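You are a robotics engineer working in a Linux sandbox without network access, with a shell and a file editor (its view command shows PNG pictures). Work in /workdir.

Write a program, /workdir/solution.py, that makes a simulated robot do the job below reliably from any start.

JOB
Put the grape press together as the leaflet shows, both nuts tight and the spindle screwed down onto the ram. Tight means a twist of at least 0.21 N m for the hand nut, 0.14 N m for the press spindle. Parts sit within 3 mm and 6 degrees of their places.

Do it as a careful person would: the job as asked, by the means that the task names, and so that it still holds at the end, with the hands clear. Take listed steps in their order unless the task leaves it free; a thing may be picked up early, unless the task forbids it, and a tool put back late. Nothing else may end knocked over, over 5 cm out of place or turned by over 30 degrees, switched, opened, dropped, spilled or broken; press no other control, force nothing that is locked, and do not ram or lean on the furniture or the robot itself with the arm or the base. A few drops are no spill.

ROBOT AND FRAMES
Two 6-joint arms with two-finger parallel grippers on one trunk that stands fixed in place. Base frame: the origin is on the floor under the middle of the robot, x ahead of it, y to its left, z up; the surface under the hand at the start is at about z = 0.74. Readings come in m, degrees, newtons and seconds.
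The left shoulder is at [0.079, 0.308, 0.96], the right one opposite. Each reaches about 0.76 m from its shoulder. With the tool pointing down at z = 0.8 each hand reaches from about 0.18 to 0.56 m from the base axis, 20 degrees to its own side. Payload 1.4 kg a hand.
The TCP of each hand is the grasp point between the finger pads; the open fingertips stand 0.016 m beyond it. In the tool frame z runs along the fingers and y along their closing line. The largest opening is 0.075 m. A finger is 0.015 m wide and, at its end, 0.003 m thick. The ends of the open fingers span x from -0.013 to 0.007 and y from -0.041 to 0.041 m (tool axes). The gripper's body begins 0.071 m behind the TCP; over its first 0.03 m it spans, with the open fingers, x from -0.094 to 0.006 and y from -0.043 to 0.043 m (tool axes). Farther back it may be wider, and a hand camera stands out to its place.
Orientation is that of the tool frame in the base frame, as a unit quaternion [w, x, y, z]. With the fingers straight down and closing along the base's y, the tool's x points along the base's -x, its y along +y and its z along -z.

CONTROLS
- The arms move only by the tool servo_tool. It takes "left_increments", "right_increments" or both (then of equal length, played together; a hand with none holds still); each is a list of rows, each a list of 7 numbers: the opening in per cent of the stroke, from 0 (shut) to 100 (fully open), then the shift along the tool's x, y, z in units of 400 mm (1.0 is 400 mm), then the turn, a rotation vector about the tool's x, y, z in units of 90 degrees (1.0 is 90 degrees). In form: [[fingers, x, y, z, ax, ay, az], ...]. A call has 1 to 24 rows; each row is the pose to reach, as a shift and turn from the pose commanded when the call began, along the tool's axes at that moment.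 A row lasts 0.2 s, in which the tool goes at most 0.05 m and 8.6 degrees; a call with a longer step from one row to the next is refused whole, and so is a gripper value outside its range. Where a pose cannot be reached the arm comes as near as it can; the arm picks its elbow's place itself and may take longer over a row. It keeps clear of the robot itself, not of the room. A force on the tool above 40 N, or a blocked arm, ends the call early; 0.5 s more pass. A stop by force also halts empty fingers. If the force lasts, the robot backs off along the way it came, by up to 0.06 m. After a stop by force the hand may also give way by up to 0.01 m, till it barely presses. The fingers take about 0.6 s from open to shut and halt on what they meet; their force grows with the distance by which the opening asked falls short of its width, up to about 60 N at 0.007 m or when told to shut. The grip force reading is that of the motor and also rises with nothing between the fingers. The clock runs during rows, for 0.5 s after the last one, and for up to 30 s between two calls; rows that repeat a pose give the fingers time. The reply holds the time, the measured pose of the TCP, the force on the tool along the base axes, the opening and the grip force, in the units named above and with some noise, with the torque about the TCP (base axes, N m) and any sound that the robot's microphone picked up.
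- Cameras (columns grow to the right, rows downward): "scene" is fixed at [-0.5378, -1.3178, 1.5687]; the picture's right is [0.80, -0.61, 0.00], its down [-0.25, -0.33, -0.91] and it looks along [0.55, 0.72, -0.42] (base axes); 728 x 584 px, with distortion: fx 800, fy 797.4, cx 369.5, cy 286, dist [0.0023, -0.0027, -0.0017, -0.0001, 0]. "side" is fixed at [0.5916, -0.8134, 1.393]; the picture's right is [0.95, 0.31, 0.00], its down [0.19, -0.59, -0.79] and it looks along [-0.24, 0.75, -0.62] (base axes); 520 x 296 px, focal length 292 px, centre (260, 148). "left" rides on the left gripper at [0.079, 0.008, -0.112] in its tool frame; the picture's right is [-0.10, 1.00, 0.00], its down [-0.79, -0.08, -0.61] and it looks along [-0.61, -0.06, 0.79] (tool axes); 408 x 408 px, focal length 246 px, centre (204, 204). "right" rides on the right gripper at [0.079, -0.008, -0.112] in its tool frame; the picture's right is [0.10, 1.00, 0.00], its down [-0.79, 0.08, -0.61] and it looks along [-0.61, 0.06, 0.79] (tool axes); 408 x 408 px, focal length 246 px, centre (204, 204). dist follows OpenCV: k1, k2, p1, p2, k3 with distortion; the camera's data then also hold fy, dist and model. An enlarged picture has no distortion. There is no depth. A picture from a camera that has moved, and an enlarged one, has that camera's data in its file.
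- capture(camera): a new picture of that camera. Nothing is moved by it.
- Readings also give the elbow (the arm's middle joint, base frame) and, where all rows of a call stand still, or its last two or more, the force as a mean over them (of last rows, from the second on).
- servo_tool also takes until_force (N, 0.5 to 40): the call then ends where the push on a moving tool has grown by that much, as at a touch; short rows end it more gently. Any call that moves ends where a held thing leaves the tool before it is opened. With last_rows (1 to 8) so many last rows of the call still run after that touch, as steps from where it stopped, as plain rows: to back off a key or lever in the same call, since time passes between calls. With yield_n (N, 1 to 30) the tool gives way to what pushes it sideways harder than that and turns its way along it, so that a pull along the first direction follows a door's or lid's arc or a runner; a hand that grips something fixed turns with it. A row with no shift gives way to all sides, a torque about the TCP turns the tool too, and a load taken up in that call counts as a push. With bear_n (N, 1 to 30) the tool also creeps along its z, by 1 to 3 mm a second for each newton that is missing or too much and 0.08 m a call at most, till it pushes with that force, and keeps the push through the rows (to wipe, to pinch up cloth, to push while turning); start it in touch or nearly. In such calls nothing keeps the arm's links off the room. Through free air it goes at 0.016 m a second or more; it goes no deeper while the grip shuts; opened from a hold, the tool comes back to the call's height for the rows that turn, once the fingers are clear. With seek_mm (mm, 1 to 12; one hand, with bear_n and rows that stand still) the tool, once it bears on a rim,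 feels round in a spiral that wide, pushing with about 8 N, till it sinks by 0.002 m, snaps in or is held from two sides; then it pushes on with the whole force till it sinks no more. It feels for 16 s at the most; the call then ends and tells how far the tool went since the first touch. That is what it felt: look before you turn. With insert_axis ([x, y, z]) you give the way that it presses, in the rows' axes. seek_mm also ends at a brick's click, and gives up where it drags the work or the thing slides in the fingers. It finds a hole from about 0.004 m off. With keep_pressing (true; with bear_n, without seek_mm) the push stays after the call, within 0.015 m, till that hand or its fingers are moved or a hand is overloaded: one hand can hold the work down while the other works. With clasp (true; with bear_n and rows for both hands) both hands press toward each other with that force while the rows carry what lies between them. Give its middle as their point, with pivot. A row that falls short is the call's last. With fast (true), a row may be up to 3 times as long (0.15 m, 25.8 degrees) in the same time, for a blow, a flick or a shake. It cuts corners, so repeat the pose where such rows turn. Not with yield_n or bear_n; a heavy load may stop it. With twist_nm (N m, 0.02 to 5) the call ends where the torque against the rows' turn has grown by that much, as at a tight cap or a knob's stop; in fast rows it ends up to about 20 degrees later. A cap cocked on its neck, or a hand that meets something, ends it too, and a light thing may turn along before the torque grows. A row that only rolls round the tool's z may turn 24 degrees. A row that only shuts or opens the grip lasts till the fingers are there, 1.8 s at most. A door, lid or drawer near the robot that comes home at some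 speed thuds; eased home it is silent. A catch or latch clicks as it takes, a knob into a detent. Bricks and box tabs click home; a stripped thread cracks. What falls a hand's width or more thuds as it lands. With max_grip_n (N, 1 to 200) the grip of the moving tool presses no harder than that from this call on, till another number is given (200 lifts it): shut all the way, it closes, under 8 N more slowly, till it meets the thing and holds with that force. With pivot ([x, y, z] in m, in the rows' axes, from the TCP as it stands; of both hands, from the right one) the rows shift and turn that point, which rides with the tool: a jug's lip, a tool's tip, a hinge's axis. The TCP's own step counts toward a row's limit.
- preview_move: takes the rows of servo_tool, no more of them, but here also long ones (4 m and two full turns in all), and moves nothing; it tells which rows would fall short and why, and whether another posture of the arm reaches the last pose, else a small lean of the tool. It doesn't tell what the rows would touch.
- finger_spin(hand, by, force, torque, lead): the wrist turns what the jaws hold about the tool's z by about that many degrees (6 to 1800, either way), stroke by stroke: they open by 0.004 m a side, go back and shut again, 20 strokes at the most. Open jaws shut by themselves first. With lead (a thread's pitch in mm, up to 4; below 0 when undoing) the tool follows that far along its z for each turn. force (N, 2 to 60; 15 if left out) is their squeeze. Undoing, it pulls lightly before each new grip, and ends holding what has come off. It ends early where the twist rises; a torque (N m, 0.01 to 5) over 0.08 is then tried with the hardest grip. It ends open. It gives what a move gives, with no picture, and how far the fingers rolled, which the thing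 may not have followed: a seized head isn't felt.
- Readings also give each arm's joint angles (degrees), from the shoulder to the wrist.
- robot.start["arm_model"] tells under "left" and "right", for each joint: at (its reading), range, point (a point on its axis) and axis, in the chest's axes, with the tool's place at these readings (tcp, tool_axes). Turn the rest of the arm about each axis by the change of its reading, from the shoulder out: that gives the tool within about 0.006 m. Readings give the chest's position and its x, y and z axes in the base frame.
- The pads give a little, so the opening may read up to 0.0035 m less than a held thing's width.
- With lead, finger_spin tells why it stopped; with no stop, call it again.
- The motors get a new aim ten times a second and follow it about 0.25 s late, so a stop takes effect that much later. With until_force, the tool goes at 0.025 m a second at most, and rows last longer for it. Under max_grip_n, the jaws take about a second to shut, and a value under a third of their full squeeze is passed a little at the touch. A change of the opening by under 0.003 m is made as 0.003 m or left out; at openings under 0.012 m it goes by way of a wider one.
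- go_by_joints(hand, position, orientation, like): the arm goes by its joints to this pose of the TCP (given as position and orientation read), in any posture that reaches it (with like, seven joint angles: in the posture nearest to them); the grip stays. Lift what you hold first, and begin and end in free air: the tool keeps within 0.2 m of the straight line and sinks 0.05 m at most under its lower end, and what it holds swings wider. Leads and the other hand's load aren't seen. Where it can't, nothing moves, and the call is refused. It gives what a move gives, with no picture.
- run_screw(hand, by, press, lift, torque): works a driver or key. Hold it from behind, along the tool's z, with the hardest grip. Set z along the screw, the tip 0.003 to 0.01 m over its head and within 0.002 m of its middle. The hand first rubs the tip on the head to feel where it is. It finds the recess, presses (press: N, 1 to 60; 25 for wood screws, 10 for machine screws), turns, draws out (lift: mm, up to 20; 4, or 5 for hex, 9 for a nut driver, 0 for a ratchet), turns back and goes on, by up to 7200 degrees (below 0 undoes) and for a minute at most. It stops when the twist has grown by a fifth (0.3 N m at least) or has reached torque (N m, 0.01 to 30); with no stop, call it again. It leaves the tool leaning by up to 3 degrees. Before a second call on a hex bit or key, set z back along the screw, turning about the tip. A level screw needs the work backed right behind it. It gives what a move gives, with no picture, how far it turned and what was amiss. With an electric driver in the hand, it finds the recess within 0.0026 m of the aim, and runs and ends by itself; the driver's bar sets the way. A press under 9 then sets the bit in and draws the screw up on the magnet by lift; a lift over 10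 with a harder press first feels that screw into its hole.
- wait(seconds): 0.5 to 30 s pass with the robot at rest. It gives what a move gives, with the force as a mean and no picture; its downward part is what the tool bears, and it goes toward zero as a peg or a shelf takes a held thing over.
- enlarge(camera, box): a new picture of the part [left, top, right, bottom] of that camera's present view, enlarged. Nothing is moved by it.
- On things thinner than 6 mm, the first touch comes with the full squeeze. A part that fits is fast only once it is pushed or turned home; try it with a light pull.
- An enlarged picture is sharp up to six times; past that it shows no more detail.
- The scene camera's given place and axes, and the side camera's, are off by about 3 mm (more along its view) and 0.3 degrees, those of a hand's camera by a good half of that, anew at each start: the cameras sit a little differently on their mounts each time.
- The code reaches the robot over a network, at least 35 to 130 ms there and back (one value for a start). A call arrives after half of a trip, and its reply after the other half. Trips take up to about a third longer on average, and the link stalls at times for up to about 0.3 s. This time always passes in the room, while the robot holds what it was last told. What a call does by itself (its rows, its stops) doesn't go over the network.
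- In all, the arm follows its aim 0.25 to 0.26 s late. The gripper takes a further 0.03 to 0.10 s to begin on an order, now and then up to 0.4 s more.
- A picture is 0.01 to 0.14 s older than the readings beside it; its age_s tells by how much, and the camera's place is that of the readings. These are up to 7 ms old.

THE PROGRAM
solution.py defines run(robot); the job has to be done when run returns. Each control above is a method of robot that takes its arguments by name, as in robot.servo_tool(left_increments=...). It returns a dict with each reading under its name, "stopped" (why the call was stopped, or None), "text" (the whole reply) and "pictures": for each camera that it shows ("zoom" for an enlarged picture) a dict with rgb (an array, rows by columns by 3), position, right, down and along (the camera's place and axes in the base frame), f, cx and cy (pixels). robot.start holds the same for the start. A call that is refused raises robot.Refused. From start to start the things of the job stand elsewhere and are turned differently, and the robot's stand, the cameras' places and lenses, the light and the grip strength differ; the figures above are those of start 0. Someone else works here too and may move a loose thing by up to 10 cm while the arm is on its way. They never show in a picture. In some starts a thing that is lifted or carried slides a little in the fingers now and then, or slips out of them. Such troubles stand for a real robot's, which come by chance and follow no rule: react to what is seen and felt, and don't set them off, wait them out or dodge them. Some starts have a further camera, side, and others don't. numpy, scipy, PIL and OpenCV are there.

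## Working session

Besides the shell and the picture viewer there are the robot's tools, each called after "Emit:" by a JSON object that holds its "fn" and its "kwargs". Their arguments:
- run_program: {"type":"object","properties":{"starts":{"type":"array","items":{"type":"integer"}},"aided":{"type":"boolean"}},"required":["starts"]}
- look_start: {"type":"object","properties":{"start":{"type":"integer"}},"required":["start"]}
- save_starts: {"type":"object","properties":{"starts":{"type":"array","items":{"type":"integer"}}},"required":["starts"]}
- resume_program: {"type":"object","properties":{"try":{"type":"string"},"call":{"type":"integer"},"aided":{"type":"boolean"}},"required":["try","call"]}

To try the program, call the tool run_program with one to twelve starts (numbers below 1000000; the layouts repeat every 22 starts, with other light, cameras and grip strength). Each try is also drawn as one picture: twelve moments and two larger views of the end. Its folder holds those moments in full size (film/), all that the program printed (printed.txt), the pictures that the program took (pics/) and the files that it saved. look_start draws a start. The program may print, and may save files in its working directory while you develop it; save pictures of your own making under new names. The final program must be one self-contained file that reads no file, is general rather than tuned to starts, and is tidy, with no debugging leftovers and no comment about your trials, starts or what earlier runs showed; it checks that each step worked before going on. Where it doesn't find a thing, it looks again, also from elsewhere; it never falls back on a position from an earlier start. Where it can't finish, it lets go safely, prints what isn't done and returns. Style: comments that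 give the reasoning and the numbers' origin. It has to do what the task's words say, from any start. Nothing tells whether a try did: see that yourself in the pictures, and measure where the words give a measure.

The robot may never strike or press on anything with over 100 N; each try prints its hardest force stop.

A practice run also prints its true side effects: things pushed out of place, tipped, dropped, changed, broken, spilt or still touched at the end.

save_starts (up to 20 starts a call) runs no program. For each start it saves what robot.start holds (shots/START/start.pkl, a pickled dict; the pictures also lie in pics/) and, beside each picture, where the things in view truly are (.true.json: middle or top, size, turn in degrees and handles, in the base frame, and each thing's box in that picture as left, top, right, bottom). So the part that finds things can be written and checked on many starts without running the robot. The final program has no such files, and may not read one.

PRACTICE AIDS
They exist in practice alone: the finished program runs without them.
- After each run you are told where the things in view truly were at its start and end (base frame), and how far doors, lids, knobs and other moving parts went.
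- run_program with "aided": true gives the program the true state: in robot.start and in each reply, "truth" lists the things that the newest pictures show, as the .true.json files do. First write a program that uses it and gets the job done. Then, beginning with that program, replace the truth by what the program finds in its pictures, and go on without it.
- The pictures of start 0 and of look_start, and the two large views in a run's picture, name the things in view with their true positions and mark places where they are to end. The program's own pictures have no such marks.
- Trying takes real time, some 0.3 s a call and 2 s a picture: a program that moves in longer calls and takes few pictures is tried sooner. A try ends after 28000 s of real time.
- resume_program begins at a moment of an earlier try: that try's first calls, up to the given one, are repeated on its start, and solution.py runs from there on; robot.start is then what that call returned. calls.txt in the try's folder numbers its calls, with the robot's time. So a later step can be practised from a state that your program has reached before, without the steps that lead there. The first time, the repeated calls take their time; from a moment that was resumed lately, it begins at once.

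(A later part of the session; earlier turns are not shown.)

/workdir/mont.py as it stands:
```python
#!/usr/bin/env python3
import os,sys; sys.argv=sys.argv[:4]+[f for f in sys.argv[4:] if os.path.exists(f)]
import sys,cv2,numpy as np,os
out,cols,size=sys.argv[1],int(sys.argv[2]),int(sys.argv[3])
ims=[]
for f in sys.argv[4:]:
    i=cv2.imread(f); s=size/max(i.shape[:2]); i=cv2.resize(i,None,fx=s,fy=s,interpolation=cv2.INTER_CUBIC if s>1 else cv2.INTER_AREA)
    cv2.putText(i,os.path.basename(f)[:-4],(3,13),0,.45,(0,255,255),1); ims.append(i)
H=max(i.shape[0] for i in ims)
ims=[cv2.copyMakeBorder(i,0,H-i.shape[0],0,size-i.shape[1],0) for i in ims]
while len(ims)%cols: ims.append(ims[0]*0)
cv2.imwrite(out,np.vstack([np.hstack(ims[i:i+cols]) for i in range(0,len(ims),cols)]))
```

```bash
cd /workdir; for r in runs/02[0-9]_* runs/03*; do [ -f $r/say.txt ] || continue; awk -v r=$(basename $r) '/ PICK | PUT /{last=$2" "$4" "$5} /DROP/{d=1} /left the tool|thud/{ if(!d) printf "%s %s %s: %s\n", r,$1,last,substr($0,index($0,$2),50)} /PICK/{d=0}' $r/say.txt; done | head -50; grep -n "def bar_shape" -A14 src/c_shapes.py; grep -n "def dish_shape" -A12 src/c_shapes.py;  grep -n "def nut_shape" -A12 src/c_shapes.py
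```

```text
024_start5 [606] PUT crossbar None: STOP stopped in row 5 (left hand): the held thing 
024_start5 [606] PUT crossbar None: TROUBLE the left arm was stopped: stopped in row 5
024_start6 [76] PICK strainer dish: STOP stopped in row 3 (left hand): the held thing 
024_start6 [76] PICK strainer dish: TROUBLE the left arm was stopped: stopped in row 3
024_start6 [1028] PICK spindle at: STOP stopped in row 6 (right hand): the held thing
024_start6 [1028] PICK spindle at: TROUBLE the right arm was stopped: stopped in row 
024_start6 [1252] PUT spindle crossbar: STOP stopped in row 9 (left hand): the held thing 
024_start6 [1252] PUT spindle crossbar: TROUBLE the left arm was stopped: stopped in row 9
025_start1 [187] PUT basket half: STOP stopped in row 5 (left hand): the held thing 
025_start1 [187] PUT basket half: TROUBLE the left arm was stopped: stopped in row 5
025_start3 [71] PUT strainer dish: STOP stopped in row 6 (left hand): the held thing 
025_start3 [71] PUT strainer dish: TROUBLE the left arm was stopped: stopped in row 6
025_start3 [585] PUT crossbar pan: STOP stopped in row 5 (left hand): the held thing 
025_start3 [585] PUT crossbar pan: TROUBLE the left arm was stopped: stopped in row 5
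025_start3 [1058] PUT spindle crossbar: STOP stopped in row 8 (left hand): the held thing 
025_start3 [1058] PUT spindle crossbar: TROUBLE the left arm was stopped: stopped in row 8
025_start9 [974] PUT nut pan: STOP stopped in row 21 (left hand): the held thing
025_start9 [974] PUT nut pan: TROUBLE the left arm was stopped: stopped in row 2
025_start9 [989] PUT nut pan: STOP stopped in row 14 (left hand): the held thing
025_start9 [989] PUT nut pan: TROUBLE the left arm was stopped: stopped in row 1
025_start9 [1002] PUT nut pan: STOP stopped in row 15 (left hand): the held thing
025_start9 [1002] PUT nut pan: TROUBLE the left arm was stopped: stopped in row 1
025_start9 [1015] PUT nut pan: STOP stopped in row 14 (left hand): the held thing
025_start9 [1015] PUT nut pan: TROUBLE the left arm was stopped: stopped in row 1
025_start9 [1028] PUT nut pan: STOP stopped in row 16 (left hand): the held thing
025_start9 [1028] PUT nut pan: TROUBLE the left arm was stopped: stopped in row 1
025_start9 [1041] PUT nut pan: STOP stopped in row 14 (left hand): the held thing
025_start9 [1041] PUT nut pan: TROUBLE the left arm was stopped: stopped in row 1
025_start9 [1054] PUT nut pan: STOP stopped in row 14 (left hand): the held thing
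025_start9 [1054] PUT nut pan: TROUBLE the left arm was stopped: stopped in row 1
027_start11 [862] PUT nut pan: STOP stopped in row 17 (left hand): the held thing
027_start12 [65] PUT strainer dish: STOP stopped in row 4 (left hand): the held thing 
027_start12 [65] PUT strainer dish: TROUBLE the left arm was stopped: stopped in row 4
027_start12 [86] PUT strainer dish: STOP stopped in row 6 (left hand): the held thing 
027_start12 [86] PUT strainer dish: SOUND ['heard: thud']
027_start12 [86] PUT strainer dish: TROUBLE the left arm was stopped: stopped in row 6
027_start13 [75] PICK strainer dish: STOP stopped in row 6 (left hand): the held thing 
027_start13 [75] PICK strainer dish: TROUBLE the left arm was stopped: stopped in row 6
027_start13 [99] PUT strainer dish: STOP stopped in row 9 (left hand): the held thing 
027_start13 [99] PUT strainer dish: TROUBLE the left arm was stopped: stopped in row 9
028_start16 [734] PUT nut pan: STOP stopped in row 8 (right hand): the held thing
028_start16 [734] PUT nut pan: TROUBLE the right arm was stopped: stopped in row 
033_start17 [63] PICK strainer dish: STOP stopped in row 6 (left hand): the held thing 
033_start17 [63] PICK strainer dish: TROUBLE the left arm was stopped: stopped in row 6
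033_start17 [228] PUT basket half: STOP stopped in row 6 (left hand): the held thing 
033_start17 [228] PUT basket half: TROUBLE the left arm was stopped: stopped in row 6
033_start17 [622] PUT crossbar pan: STOP stopped in row 6 (left hand): the held thing 
033_start17 [622] PUT crossbar pan: TROUBLE the left arm was stopped: stopped in row 6
033_start17 [692] PUT nut pan: STOP stopped in row 8 (right hand): the held thing
033_start17 [692] PUT nut pan: TROUBLE the right arm was stopped: stopped in row 
265:def bar_shape():
266-    s = Shape(3)
267-    s.box(RED, (-118, -15, 0), (118, 15, BAR_HEIGHT))
268-    for x, radius in ((-ROD_X, 6), (0, 6.85), (ROD_X, 6)):
269-        s.hole(x, 0, BAR_HEIGHT, radius)
270-        s.hole(x, 0, 0, radius, DOWN)
271-    return s.done()
272-
273-
274-def nut_shape():
275-    s = Shape(1.5)
276-    s.knob(8, 16, 3.8, 0.3, 5.2, 16.2)
277-    s.ring(BLACK, 0, 0, 0, 14, 15, NUT_HEIGHT - 0.2)
278-    s.arc(Z * NUT_HEIGHT, 14.3, OUT, UP, bevel=0.1)
279-    s.cylinder(BLACK, 0, 0, 8.4, 0, 5.2, ends=(DOWN,))
197:def dish_shape():
198-    s = Shape(3)
199-    s.cylinder(STEEL, 0, 0, 55, 0, 17, bore=52)
200-    s.arc(Z * 17, 52, IN, UP)
201-    s.arc(Z * DISH_FLOOR, 52, IN, IN)
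202-    s.ring(STEEL, 0, 0, 0, 52, 0, DISH_FLOOR - 0.5)
203-    return s.done()
204-
205-
206-def sieve_shape():
207-    """The four circles on which the dish's holes lie."""
208-    s = Shape(0.8)
209-    for k in range(1, 5):
274:def nut_shape():
275-    s = Shape(1.5)
276-    s.knob(8, 16, 3.8, 0.3, 5.2, 16.2)
277-    s.ring(BLACK, 0, 0, 0, 14, 15, NUT_HEIGHT - 0.2)
278-    s.arc(Z * NUT_HEIGHT, 14.3, OUT, UP, bevel=0.1)
279-    s.cylinder(BLACK, 0, 0, 8.4, 0, 5.2, ends=(DOWN,))
280-    s.hole(0, 0, NUT_HEIGHT, 4.3)
281-    s.hole(0, 0, 0, 4.3, DOWN)
282-    return s.done()
283-
284-
285-def spindle_shape():
286-    s = Shape(2, finest=1500)
```

```bash
cd /workdir; grep -E "confirm (spacer|leaflet)" runs/034_start2/say.txt | sed -E 's/ +/ /g' | cut -c1-130 | head -40
```

```text
[7] confirm leaflet False 1.00/1.00/0.78 z 0.46/0.44 [ 257. -137. 882.] tilt 62 None 
[8] confirm leaflet True 1.00/0.90/0.84 z 0.85/0.79 [224. -15. 871.] tilt 60 None 
[22] confirm spacer holder True 1.00/0.86/0.98 z 0.88/0.98 [385. 584. 768.] tilt 0 [-18.8 15.3 2.5] 
[23] confirm spacer tube False 0.54/0.83/0.95 z 0.47/0.95 [401. 445. 797.] tilt 0 [ -36.2 -111.8 -15.4] 
[37] confirm spacer tube True 1.00/0.90/0.97 z 0.82/0.97 [ 248. -433. 796.] tilt 0 [-188.5 -989.7 -16.4] WRONG
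[38] confirm spacer tube False 1.00/0.80/0.97 z 0.27/0.97 [ 250. -353. 797.] tilt 0 [-186.5 -909.9 -15.1] 
[44] confirm spacer tube False 1.00/0.70/0.97 z 0.40/0.97 [748. 94. 796.] tilt 0 [ 310.7 -462.8 -15.6] 
[45] confirm spacer tube False 0.97/0.67/0.97 z 0.54/0.97 [767. 242. 796.] tilt 1 [ 330.3 -314.7 -15.6] 
[49] confirm spacer tube True 0.92/0.85/0.95 z 0.92/0.95 [364. 588. 813.] tilt 0 [-7.6 6.3 0.7] 
[75] confirm spacer tube False 0.90/0.89/0.97 z 0.59/0.97 [ 359. -777. 750.] tilt 90 [ -77.8 -1333.6 -61.9] 
[76] confirm spacer tube False 1.00/0.87/0.97 z 0.59/0.96 [ 471. -776. 750.] tilt 90 [ 34.1 -1332.8 -62.3] 
[77] confirm spacer tube False 0.96/0.86/0.92 z 0.60/0.93 [ 401. -236. 804.] tilt 158 [ -35.8 -793.3 -7.9] 
[78] confirm spacer tube False 0.96/0.81/0.91 z 0.54/0.93 [ 428. -255. 791.] tilt 144 [ -9.3 -811.7 -20.5] 
[82] confirm spacer tube False 1.00/0.95/0.97 z 0.65/0.97 [ 227. -778. 749.] tilt 90 [ -210.1 -1334.6 -63.4] 
[83] confirm spacer tube False 1.00/0.90/0.96 z 0.55/0.97 [ 393. -779. 749.] tilt 90 [ -44.4 -1335.8 -63.2] 
[84] confirm spacer tube False 1.00/0.85/0.96 z 0.64/0.96 [ 194. -653. 797.] tilt 3 [ -243.3 -1210. -15.5] 
[85] confirm spacer tube False 1.00/0.82/0.97 z 0.61/0.97 [ 184. -593. 750.] tilt 90 [ -253.3 -1149.8 -62.2] 
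[86] confirm spacer tube False 0.79/0.84/0.89 z 0.53/0.95 [ 424. -256. 778.] tilt 49 [ -13.4 -812.7 -33.7] 
[87] confirm spacer tube False 0.97/0.74/0.97 z 0.47/0.97 [ 436. -262. 767.] tilt 72 [ -0.7 -818.5 -45.1] 
[88] confirm spacer tube False 0.85/0.72/0.96 z 0.47/0.96 [ 413. -237. 772.] tilt 67 [ -24.1 -794.3 -39.6] 
[92] confirm spacer tube False 1.00/0.97/0.97 z 0.60/0.97 [ 155. -792. 747.] tilt 90 [ -282.3 -1349.4 -65.4] 
[93] confirm spacer tube False 1.00/0.88/0.97 z 0.45/0.97 [ 293. -796. 750.] tilt 90 [ -144.2 -1352.6 -61.5] 
[94] confirm spacer tube True 1.00/0.82/0.95 z 0.77/0.95 [ 175. -704. 798.] tilt 2 [ -261.7 -1261.4 -14.3] WRONG
[121] confirm leaflet True 1.00/0.99/0.82 z 0.99/0.77 [330. 96. 873.] tilt 60 None 
[535] confirm leaflet False 1.00/0.99/0.81 z 0.70/0.76 [334. 95. 873.] tilt 60 None 
[541] confirm leaflet True 0.94/1.00/0.99 z 0.97/0.99 [840. 126. 873.] tilt 60 None 
```

```bash
cd /workdir; python3 mont.py mine/m.png 4 380 runs/034_start2/ov0008.jpg runs/034_start2/ov0037.jpg runs/034_start2/ov0049.jpg runs/034_start2/ov0094.jpg runs/034_start2/ov0121.jpg runs/034_start2/ov0022.jpg runs/034_start2/ov0023.jpg runs/034_start2/ov0541.jpg; sed -n 1,330p src/d_vision.py
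```

```text
# ---------------------------------------------------------------------------
# Pictures: scoring and fitting a shape's pose against one picture
# ---------------------------------------------------------------------------
SLANTS = 8              # edge directions told apart when scanning
WIDEST_SCAN = 24        # pixels to either side; farther searches use a reduced picture
DARKWARD = 0.35         # pixels for each unit of log contrast; with it, whole and enlarged pictures agree
EDGE_ERROR = 0.25 * MM  # how true the shapes' edges are


def camera_pose(picture):
    u, _, v = np.linalg.svd(np.array([picture[axis] for axis in ("right", "down", "along")]).T)
    T = shift(*picture["position"])
    T[:3, :3] = u @ v
    return T


class View:
    """A picture and what is worked out from it. Poses and points are in the camera's frame."""

    def __init__(self, rgb, focal, centre):
        self.rgb, self.focal, self.centre = np.asarray(rgb, np.float32), focal, np.asarray(centre, float)
        self.size = np.array(self.rgb.shape[1::-1])
        # Logarithms make a contrast count the same in light and shade; the 20 keeps black from being all grain.
        self.tones = cv2.GaussianBlur(np.log(self.rgb + 20), (0, 0), 0.8)
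        self.blind = np.zeros(self.rgb.shape[:2], np.float32)

    @classmethod
    def of(cls, picture, balance=1):
        return cls(picture["rgb"] * np.float32(balance), picture["f"], (picture["cx"] - 0.5, picture["cy"] - 0.5))

    def project(self, points):
        return self.centre + self.focal * points[..., :2] / np.maximum(points[..., 2:], 1e-3)

    def inside(self, pixels, margin=3):
        return ((pixels > margin) & (pixels < self.size - 1 - margin)).all(axis=-1)

    @cached_property
    def halved(self):
        view = View(cv2.pyrDown(self.rgb), self.focal / 2, self.centre / 2)
        view.blind, view.stuffs = cv2.pyrDown(self.blind), [cv2.pyrDown(stuff) for stuff in self.stuffs]
        return view

    def reduced(self, scale):
        """The picture halved until a pixel is about `scale` of the present ones."""
        return self.halved.reduced(scale / 2) if scale > 1.5 and self.size.min() > 60 else self

    @cached_property
    def gradients(self):
        return cv2.Sobel(self.tones, -1, 1, 0) / 8, cv2.Sobel(self.tones, -1, 0, 1) / 8

    @cached_property
    def grain(self):
        """The gradient that blank surfaces show."""
        return float(np.percentile(np.hypot(*map(lengths, self.gradients)), 35))

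    @cached_property
    def stuffs(self):
        """For each stuff, a map of how much the pixels look like it."""
        hue, saturation, value = cv2.split(cv2.cvtColor(cv2.GaussianBlur(self.rgb, (0, 0), 0.6) / 255, cv2.COLOR_RGB2HSV))
        hue = (hue + 60) % 360 - 60
        # With the white balanced, the table's saturation is under 0.2 and that of wood over 0.45.
        # Red lies round a hue of 0 degrees, wood at 24 to 35 and brass at 38 to 46, but for where it mirrors wood.
        coloured = ramp(saturation, 0.26, 0.38) * ramp(value, 0.06, 0.12)
        red = coloured * ramp(hue, 19, 12) * ramp(hue, -40, -25)
        warm = coloured * ramp(hue, 10, 17) * ramp(hue, 70, 58)
        brass = warm * (0.5 + 0.5 * ramp(hue, 32, 37) * ramp(saturation, 0.36, 0.5))
        grey = 1 - np.maximum(red, warm)
        black = ramp(value / np.percentile(value, 92), 0.5, 0.33) * grey
        return [stuff.astype(np.float32) for stuff in (red, warm, brass, black, grey - black, grey)]

    @cached_property
    def layers(self):
        """One map of edges for each slant, then one for each stuff."""
        gx, gy = self.gradients
        slopes = [lengths(gx * math.cos(a) + gy * math.sin(a)) for a in np.arange(SLANTS) * math.pi / SLANTS]
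        layers = []
        for k, slope in enumerate(slopes):
            edges = ramp(slope - 1.3 * slopes[k - SLANTS // 2], self.grain, self.grain + 0.03) * (1 - self.blind)
            # Where edges lie all about, as on print, a match says little.
            layers.append(cv2.GaussianBlur(edges, (0, 0), 0.9) - cv2.blur(edges, (15, 15)))
        return np.array(layers + [stuff * (1 - self.blind) for stuff in self.stuffs], np.float32)

    @cached_property
    def padded(self):
        return np.pad(self.layers, ((0, 0), (2 * WIDEST_SCAN,) * 2, (2 * WIDEST_SCAN,) * 2))

    def windows(self, layers, pixels, weights, reach):
        """The weighted sum of the layers' surroundings at the pixels."""
        corner = np.round(pixels).astype(int) + 2 * WIDEST_SCAN - reach
        side = 2 * reach + 1
        near = ((corner >= 0) & (corner + side <= self.size + 4 * WIDEST_SCAN)).all(axis=1)
        stack = sliding_window_view(self.padded, (side, side), axis=(1, 2))
        return np.tensordot(weights[near].astype(np.float32), stack[layers[near], corner[near, 1], corner[near, 0]], 1)

    def dots(self, radius):
        """The pixels of spots of about that radius which are darker than all round them."""
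        grey = cv2.GaussianBlur(self.tones.mean(axis=2), (0, 0), 0.4 * radius)
        n = math.ceil(2 * radius)
        around = cv2.erode(grey, cv2.circle(np.zeros((2 * n + 1,) * 2, np.uint8), (n, n), n, 1))
        y, x = np.array(np.nonzero(((around > grey + 0.03 + self.grain) & (grey == cv2.erode(grey, None)))[1:-1, 1:-1])) + 1
        before, after = np.c_[grey[y, x - 1], grey[y - 1, x]], np.c_[grey[y, x + 1], grey[y + 1, x]]
        return np.c_[x, y] + (before - after) / (2 * (before + after) - 4 * grey[y, x, None] + 1e-9)

    def edges_near(self, pixels, normals, reach):
        """How far along each normal the likeliest edge lies, and how clear it is (0 to 1)."""
        offsets = np.arange(-math.ceil(reach) - 1, math.ceil(reach) + 1.1, 0.5)
        lines = pixels[:, None] + normals[:, None] * offsets[:, None]
        along = normals[:, None, ::-1] * [1.5, -1.5]
        tones = sum(cv2.remap(self.tones, (lines + k * along).astype(np.float32), None, cv2.INTER_LINEAR,
                              borderMode=cv2.BORDER_REPLICATE) for k in (-1, 0, 1)) / 3
        slope, offsets = lengths(tones[:, 2:] - tones[:, :-2]), offsets[2:-2]
        before, here, after = slope[:, :-2], slope[:, 1:-1], slope[:, 2:]
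        merit = np.minimum(here, 0.12) * (here > before) * (here >= after) * np.exp(-0.5 * (offsets / (0.6 * reach)) ** 2)
        best = np.arange(len(pixels)), merit.argmax(axis=1)
        peak = 0.25 * (before - after)[best] / np.minimum((before + after - 2 * here)[best], -1e-6)
        # In logarithms, a blurred edge seems to lie toward its dark side, by a share of its rise.
        dark_side = DARKWARD * (tones[:, 4:] - tones[:, :-4]).mean(axis=2)[best]
        floor = 0.006 + 1.5 * self.grain
        return offsets[best[1]] + np.clip(peak, -0.5, 0.5) + dark_side, ramp(here[best], floor, floor + 0.05) * (merit[best] > 0)


def trace(view, pose, outline):
    """Pixels, normals and lengths in pixels of edge samples."""
    pixels = view.project(apply(pose, outline.points))
    along = view.project(apply(pose, outline.points + outline.pieces)) - pixels
    return pixels, unit(along)[:, ::-1] * [1, -1], lengths(along)


def slopes(view, pose, points, normals):
    """How many pixels each point goes along its normal, for a step along the shape's axes."""
    seen_at = apply(pose, points)
    depthward = -(normals * seen_at[:, :2]).sum(axis=1) / seen_at[:, 2]
    slope = (np.c_[normals, depthward] * view.focal / seen_at[:, 2:]) @ pose[:3, :3]
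    return np.c_[slope, np.cross(points, slope)]


def variants(view, shape, pose, doubt):
    """Poses to start a fit from. It finds plain shifts by itself, but other changes of the outline only
    within some 3 pixels, so these are tried along the two ways in which the doubt warps it the most."""
    outline = shape.outline(inv(pose)[:3, 3], most=150)
    pixels, normals, _ = trace(view, pose, outline)
    shown = view.inside(pixels) & (apply(pose, outline.points)[:, 2] > 0.02)
    poses = [pose]
    if shown.sum() > 10:
        points, normals, root = outline.points[shown], normals[shown], np.linalg.cholesky(doubt)
        J = slopes(view, pose, points, normals) @ root
        shifts = np.linalg.lstsq(normals, J, rcond=0.05)[0]
        _, sizes, ways = np.linalg.svd((J - normals @ shifts) / math.sqrt(len(J)), full_matrices=False)
        depth = apply(pose, points)[:, 2].mean()
        for size, way, most in zip(sizes, ways, (5, 2)):
            count = min(round(2 * size / 2.5), most)
            for sigmas in np.setdiff1d(np.linspace(-2, 2, 2 * count + 1), 0) if count else ():
                poses.append(shift(*-sigmas * shifts @ way * depth / view.focal, 0) @ moved(pose, sigmas * root @ way))
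    return poses


def scan(view, shape, pose, reach, hidden=None):
    """How well edges and colours agree with the picture, for each shift of the shape across it."""
    eye = inv(pose)[:3, 3]
    outline = shape.outline(eye, most=220)
    few = np.arange(min(len(shape.skin), 110))
    few = few[~shape.hides(shape.skin[few], eye)]
    if hidden:
        outline, few = outline.only(~hidden(outline.lifted)), few[~hidden(shape.skin[few])]
    pixels, normals, spans = trace(view, pose, outline)
    slants = np.round(np.arctan2(normals[:, 1], normals[:, 0]) / math.pi * SLANTS).astype(int) % SLANTS
    edges = view.windows(slants, pixels, spans / (spans.sum() + 1e-9), reach)
    spots, weights = view.project(apply(pose, shape.spots[few])), shape.telling(eye)[few]
    return edges, view.windows(SLANTS + shape.stuff[few], spots, weights / (weights.sum() + 1e-9), reach)


def shifted(view, shape, pose, scores):
    """The pose shifted across the picture to where the scores peak."""
    peak = np.array(np.unravel_index(scores.argmax(), scores.shape))[::-1] - len(scores) // 2
    return shift(*(peak * apply(pose, shape.middle)[2] / view.focal), 0) @ pose


def match(view, shape, pose, reach):
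    """The best score of a scan, and the pose that has it."""
    edges, colour = scan(view, shape, pose, reach)
    scores = edges + 0.4 * colour
    return scores.max(), shifted(view, shape, pose, scores)


def climb(view, shape, pose):
    """Turns a pose and moves it in depth for as long as that makes it match better. Returns as `match` does."""
    score, pose = match(view, shape, pose, 3)
    for size in (1, 1, 0.5, 0.5):
        for axis in (*np.eye(3), *-np.eye(3)):
            middle = apply(pose, shape.middle)
            trials = [turn(axis * size * 9 * DEG, middle) @ pose] + [shift(*middle * axis[2] * size * 0.07) @ pose] * bool(axis[2])
            score, pose = max([(score, pose)] + [match(view, shape, trial, 3) for trial in trials], key=lambda entry: entry[0])
    return score, pose


class Fit:
    """A shape's pose fitted to a picture, from a guess whose covariance is `doubt`, or from a better `start`.

    pose      in the camera's frame
    weight    what the picture alone says of it: the inverse covariance of a step along the shape's axes
    share     how much of the outline is in view, and pixels: how long that is
    support   how much of that lies on edges of the picture
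    colour    how much of the surface in view has the right colour
    """

    def __init__(self, view, shape, guess, doubt, hidden=None, start=None, reach=None):
        depth = max(apply(guess, shape.middle)[2], 0.03)
        view = view.reduced(view.focal / depth / shape.finest)
        self.view, self.shape, self.pose = view, shape, guess if start is None else start
        self.guess, self.prior = guess, np.linalg.inv(doubt)
        self.hidden = (lambda points: hidden(apply(self.pose, points))) if hidden else None
        self.share = self.pixels = self.support = self.colour = 0.0
        self.scale = view.focal / depth
        about_middle = adjoint(shift(*-shape.middle))
        across = guess[:2, :3] @ (about_middle @ doubt @ about_middle.T)[:3, :3] @ guess[:2, :3].T
        if self.draw_in(self.scale * (reach or math.sqrt(np.linalg.eigvalsh(across)[-1]))):
            spots, eye = view.project(apply(self.pose, shape.spots)), inv(self.pose)[:3, 3]
            seen = view.inside(spots) & ~shape.hides(shape.skin, eye)
            if hidden:
                seen &= ~self.hidden(shape.skin)
            weights, (x, y) = shape.telling(eye)[seen], np.round(spots[seen]).astype(int).T
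            colours = [view.stuffs[stuff][j - 1:j + 2, i - 1:i + 2].max() for stuff, i, j in zip(shape.stuff[seen], x, y)]
            self.colour = (weights @ np.array(colours) + 0.7) / (weights.sum() + 1)

    @property
    def merit(self):
        return self.support + 0.5 * self.colour

    @property
    def sure(self):
        return self.support > 0.8 and self.colour > 0.7

    def draw_in(self, sigma):
        """Scans a reduced picture some `sigma` pixels round the pose, then refines it up to full size."""
        coarse = self.view.reduced(max(sigma / 6, min(sigma / 2, self.shape.radius * self.scale / 40)))
        sigma *= coarse.focal / self.view.focal
        reach = int(np.clip(3 * sigma, 2, WIDEST_SCAN))
        edges, colour = scan(coarse, self.shape, self.pose, reach, self.hidden)
        away = np.hypot(*np.mgrid[-reach:reach + 1, -reach:reach + 1]) / (sigma + 1)
        self.pose = shifted(coarse, self.shape, self.pose, edges + 0.3 * colour - 0.008 * away ** 2)
        levels = [self.view]
        while levels[0] is not coarse:
            levels.insert(0, levels[0].halved)
        return (all(self.refine(level, (5, 4, 3, 3) if level is coarse else (3, 2.5, 2)) for level in levels)
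                and self.refine(self.view, (2, 2)))

    def samples(self, view, shape):
        """The part of the outline that the picture can show."""
        outline = shape.outline(inv(self.pose)[:3, 3])
        pixels, _, drawn = trace(view, self.pose, outline)
        seen = view.inside(pixels) & (apply(self.pose, outline.points)[:, 2] > 0.02)
        if self.hidden:
            seen[seen] = ~self.hidden(outline.lifted[seen])
        spans = lengths(outline.pieces)
        self.share, self.pixels = spans[seen].sum() / (spans.sum() + 1e-9), drawn[seen].sum()
        return outline.only(seen)

    def step(self, view, outline, normals, off, weights):
        """A Gauss-Newton step that moves the samples by `off` pixels along their normals."""
        J = np.c_[slopes(view, self.pose, outline.points, normals), off]
        # An edge may be drawn wrong as a whole, however many pixels show it. That much is left unexplained.
        members = (outline.edges == np.unique(outline.edges)[:, None]) * weights
        sums, firm = members @ J, (EDGE_ERROR * self.scale * view.focal / self.view.focal) ** -2
        M = J.T @ (J * weights[:, None]) - sums.T @ (sums / (members.sum(axis=1)[:, None] + firm))
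        self.weight, self.pull = M[:6, :6], M[:6, 6]
        step = np.linalg.solve(self.weight + self.prior, self.pull + self.prior @ step_to(self.pose, self.guess))
        self.pose, self.pull = moved(self.pose, step), self.pull - self.weight @ step

    def refine(self, view, reaches):
        """Draws the outline onto the nearest edges."""
        outline = self.samples(view, self.shape)
        if len(outline.points) < 8:
            return False
        for reach in reaches:
            pixels, normals, drawn = trace(view, self.pose, outline)
            off, clear = view.edges_near(pixels, normals, reach)
            # Eight pixels of clear edge count as one measurement good to a pixel.
            counts = np.minimum(drawn / 8, 1)
            self.step(view, outline, normals, off, counts * clear / (1 + (off / (0.4 * reach)) ** 2))
        slack = 0.1 * MM * self.scale
        on_edge = ramp(clear, 0, 0.4) * ramp(np.abs(off), 1.8 + slack, 0.9 + slack)
        counts = counts * np.where(on_edge > 0.5, np.sqrt(outline.bound), outline.bound)
        self.support = counts @ on_edge / counts.sum() if view is self.view else 0.0
        return True


class SieveFit(Fit):
    """The dish's rim is faint and doubled, but its holes are crisp. They lie on circles, whatever its turn."""

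    def draw_in(self, sigma):
        view = self.view
        points = self.samples(view, SIEVE).points
        holes = view.dots(SIEVE_HOLE * MM * self.scale)
        if len(points) < 60 or not len(holes):
            return len(points) >= 60
        pitch = 1.2 * MM * self.scale
        steps = np.arange(-(count := min(math.ceil(3 * sigma / pitch), 20)), count + 1) * pitch
        shifts = np.stack(np.meshgrid(steps, steps), axis=-1)
        tree = KDTree(view.project(apply(self.pose, points)))
        away = tree.query(holes - shifts[:, :, None], distance_upper_bound=2 * pitch)[0]
        scores = np.exp(-(away / pitch) ** 2).sum(axis=-1) - 0.3 * (lengths(shifts) / (sigma + pitch)) ** 2
        self.pose = shift(*shifts.reshape(-1, 2)[scores.argmax()] / self.scale, 0) @ self.pose
        outline = self.samples(view, SIEVE)
        if len(outline.points) < 60:
            return False
        for reach in np.array([2, 1.5, 1, 0.7, 0.7]) * MM * self.scale:
            pixels, normals, _ = trace(view, self.pose, outline)
            away, k = KDTree(pixels).query(holes)
            off, near = ((holes - pixels[k]) * normals[k]).sum(axis=1), away < 2 * reach
            self.step(view, outline.only(k), normals[k], off, 4 * near / (1 + (off / (0.5 * reach)) ** 2))
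        # Each circle has six holes more than the last, so they are 2 pi / 6 circle steps apart.
        expected = lengths(outline.pieces).sum() / (SIEVE_STEP * MM * math.tau / 6)
        self.support = min(1.0, (near & (np.abs(off) < reach)).sum() / (0.85 * expected))
        return True
```

View /workdir/mine/m.png

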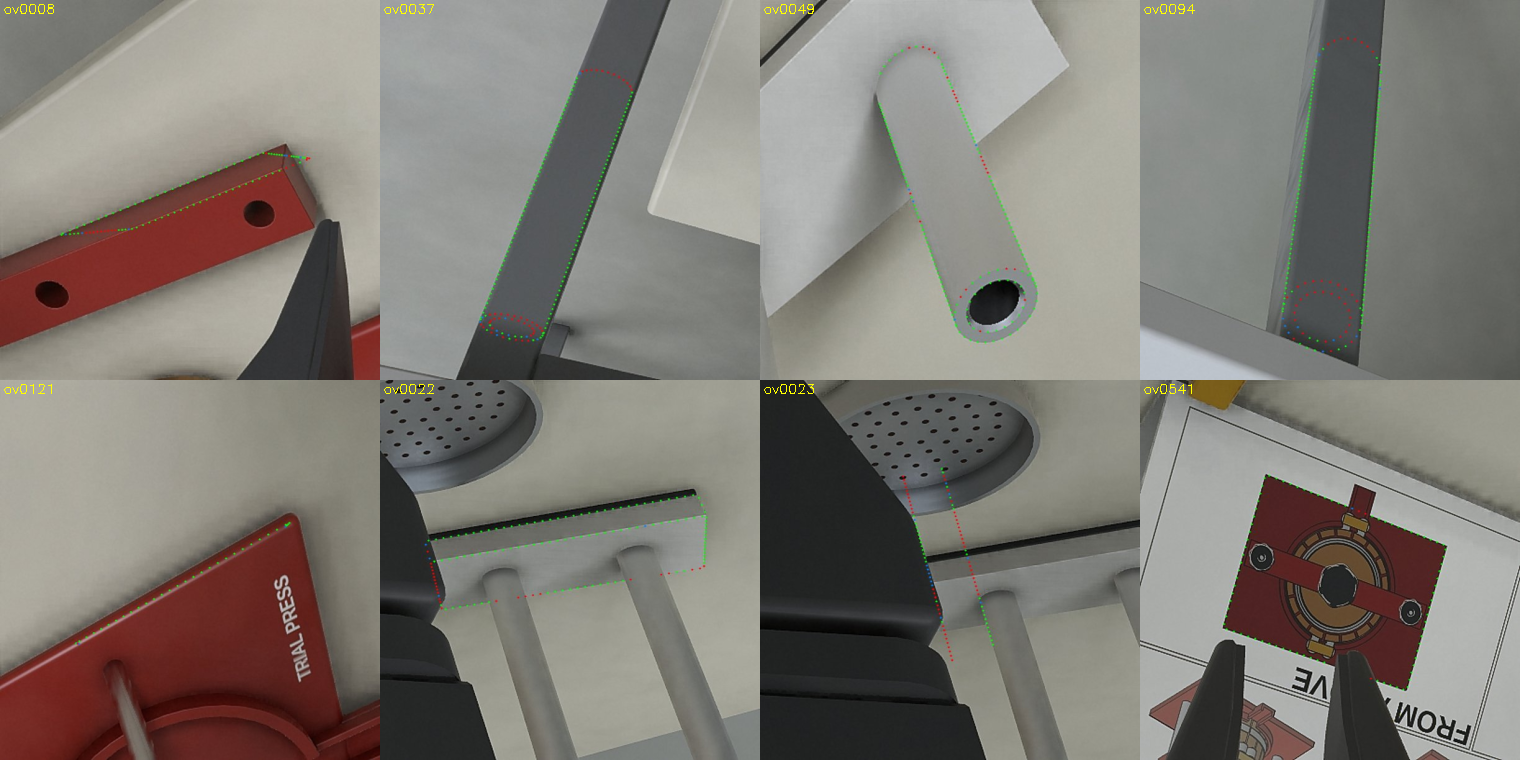

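```bash
cd /workdir; cp -r src old/src034; sed -n 10,172p src/c_shapes.py | grep -n "def distance" -A16; cat exp/bench.py | head -70
```

```text
118:    def distances(self, points):
119-        """From each point to each solid; below zero inside."""
120-        p = points[..., None, :]
121-        box = np.maximum(self.low - p, p - self.high)
122-        away = lengths(p[..., :2] - self.axis)
123-        ring = np.maximum(np.where(self.inner > 0, self.inner - away, -1), away - self.outer)
124-        flat = np.maximum(lengths(np.maximum(box[..., :2], 0)) + np.minimum(box[..., :2].max(axis=-1), 0), ring)
125-        return np.hypot(np.maximum(flat, 0), np.maximum(box[..., 2], 0)) + np.minimum(np.maximum(flat, box[..., 2]), 0)
126-
127:    def distance(self, points):
128-        return self.distances(points).min(axis=-1)
129-
130-    def hides(self, points, eye):
131-        """Whether a solid lies between each point and the eye."""
132-        p, way = points[:, None], (eye - points + 1e-12)[:, None]
133-        near, far = (self.low - p) / way, (self.high - p) / way
134-        enter = np.maximum(np.minimum(near, far).max(axis=-1), 0)
135-        leave = np.minimum(np.maximum(near, far).min(axis=-1), 1)
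136-        off, flat = p[..., :2] - self.axis, lengths(way[..., :2])
137-        closest = -(off * way[..., :2]).sum(axis=-1) / flat ** 2
138-        miss = (off ** 2).sum(axis=-1) - (closest * flat) ** 2
139-        outer, inner = (np.sqrt(np.maximum(r ** 2 - miss, 0)) / flat for r in (self.outer, self.inner))
140-        enter, leave = np.maximum(enter, closest - outer), np.minimum(leave, closest + outer)
141-        return ((enter < leave) & ((enter < closest - inner) | (leave > closest + inner))).any(axis=1)
142-
143-    def outline(self, eye, most=None):
# bench.py RUN [from to] : open-loop replay of the vision events of a run with the present sources
import sys,os,glob,pickle,json,time
run_name=[a for a in sys.argv[1:] if 'start' in a][0]; nums=[int(a) for a in sys.argv[1:] if a.isdigit()]; LO,HI=(nums+[0,99999][len(nums):])
D='/workdir/runs/'+run_name; O='/tmp/b_'+run_name; os.makedirs(O,exist_ok=True); os.chdir(O)
for f in glob.glob('ov*.jpg'): os.remove(f)
exec(''.join(open(f).read() for f in sorted(glob.glob('/workdir/src/*.py')))+open('/workdir/exp/dbg.py').read())
for a in sys.argv[1:]:
    if a.endswith('.py') and 'bench' not in a: exec(open('/workdir/'+a).read())
F=[f for f in sorted(glob.glob(D+'/pics/*.png'),key=lambda f:int(f.split('/')[-1].split('_')[0])) if '/000_' not in f]; st,events=pickle.load(open(D+'/events.pkl','rb'))
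class Rb:
    start=st
    def get(s,p): G['call']=p[3]; return dict(p[1],rgb=cv2.imread(F[p[0]])[...,::-1])
    def capture(s,camera):
        c=[p for p in s.pics if p[2] is None]; p=c[min(s.n,len(c)-1)]; s.n+=1; s.whole=s.get(p); return {'pictures':{camera:s.whole}}
    def enlarge(s,camera,box):
        c=[p for p in s.pics if p[2] is not None]; d=lambda p:np.abs(np.subtract(p[2],box)).max()
        if c and d(min(c,key=d))<(0.3 if s.name=='search' else 9)*(box[2]-box[0]): return {'pictures':{'zoom':s.get(min(c,key=d))}}
        p=s.whole; k=408/(box[2]-box[0]); im=cv2.resize(p['rgb'][box[1]:box[3],box[0]:box[2]],(408,408),interpolation=cv2.INTER_CUBIC)
        return {'pictures':{'zoom':dict(p,rgb=im,f=p['f']*k,cx=(p['cx']-box[0])*k,cy=(p['cy']-box[1])*k)}}
R=Rb(); job=None if os.environ.get('SNAP') else Job(R); G['inev']=1; t0=time.time(); first=0
snaps=sorted(f for f in glob.glob('/tmp/snap_%s_*.pkl'%run_name) if int(f[-8:-4])<=LO)
if snaps and LO: job=restore(open(snaps[-1],'rb').read(),R); first=int(snaps[-1][-8:-4]); G['job']=job
if os.environ.get('SNAP'): job=restore(open(D+'/job%04d.pkl'%int(os.environ['SNAP']),'rb').read(),R); G['job']=job; first=int(os.environ.get('FIRST',os.environ['SNAP']))
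for t in job.world.things: t.shape=t.kind.shape; t.__dict__.setdefault('setbacks',[]); t.__dict__.setdefault('taken',None)
job.world.trunk=trunk_shape(),job.world.trunk[1]
w=job.world
def thing(c):
    cand=[t for t in w.all(KINDS[c[0]]) if t.known]
    if not cand: return None
    return min(cand,key=lambda t:norm(t.middle-c[1])-(t.held and c[2]))
def place(c):
    if c is None: return None
    if c[0]=='table': return Socket(None,KINDS[c[1]],c[2])
    if c[0]=='rack': return w.racks[c[1]]
    g=job.steps[c[1]][c[2]]; return g.start if c[0]=='start' else g
last=None
for e in events:
    if e['call']<first or e['call']>HI: continue
    if e['name']=='study' and not e['thing'][2] and last!='study' and last!='release' and not LO: snapshot(job,'/tmp/snap_%s_%04d.pkl'%(run_name,e['call']))
    last=e['name']
    if e['name']=='look' and not LO: snapshot(job,'/tmp/snap_%s_%04d.pkl'%(run_name,e['call']))
    if e['name']=='search' and all(t.known for t in w.things): continue
    for h,(q,read,o) in zip(w.hands,e['arms']): h.arm.q,h.arm.read,h.arm.opening=q,read,o
    R.pics,R.n,R.name=e['pics'],0,e['name']; G['call']=e['call']; G['truth']=e['truth']; hand=w.hands[e.get('side')=='right']
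    t=thing(e['thing']) if 'thing' in e else 1
    if t is None: say('no thing',e['name'],KINDS[e['thing'][0]].name); continue
    try:
        if e['name']=='look': w.look(hand)
        elif e['name']=='search': w.search(hand); say('search: missing',[t.kind.name for t in w.things if not t.known])
        elif e['name']=='study': job.workers[hand].study(t,place(e['place']))
        elif e['name']=='glance': job.workers[hand].glance(t,place(e['place']))
        elif e['name']=='bed': w.bed(t,place(e['place']))
        elif e['name']=='grasp': say('PICK',t.kind.name); w.grasp(hand,t,Grip(e['grip'],0))
        elif e['name']=='release': say('RELEASE',t.kind.name); w.release(t,place(e['place']))
    except Trouble: pass
flush_pic(); print('%.0f s'%(time.time()-t0))
```

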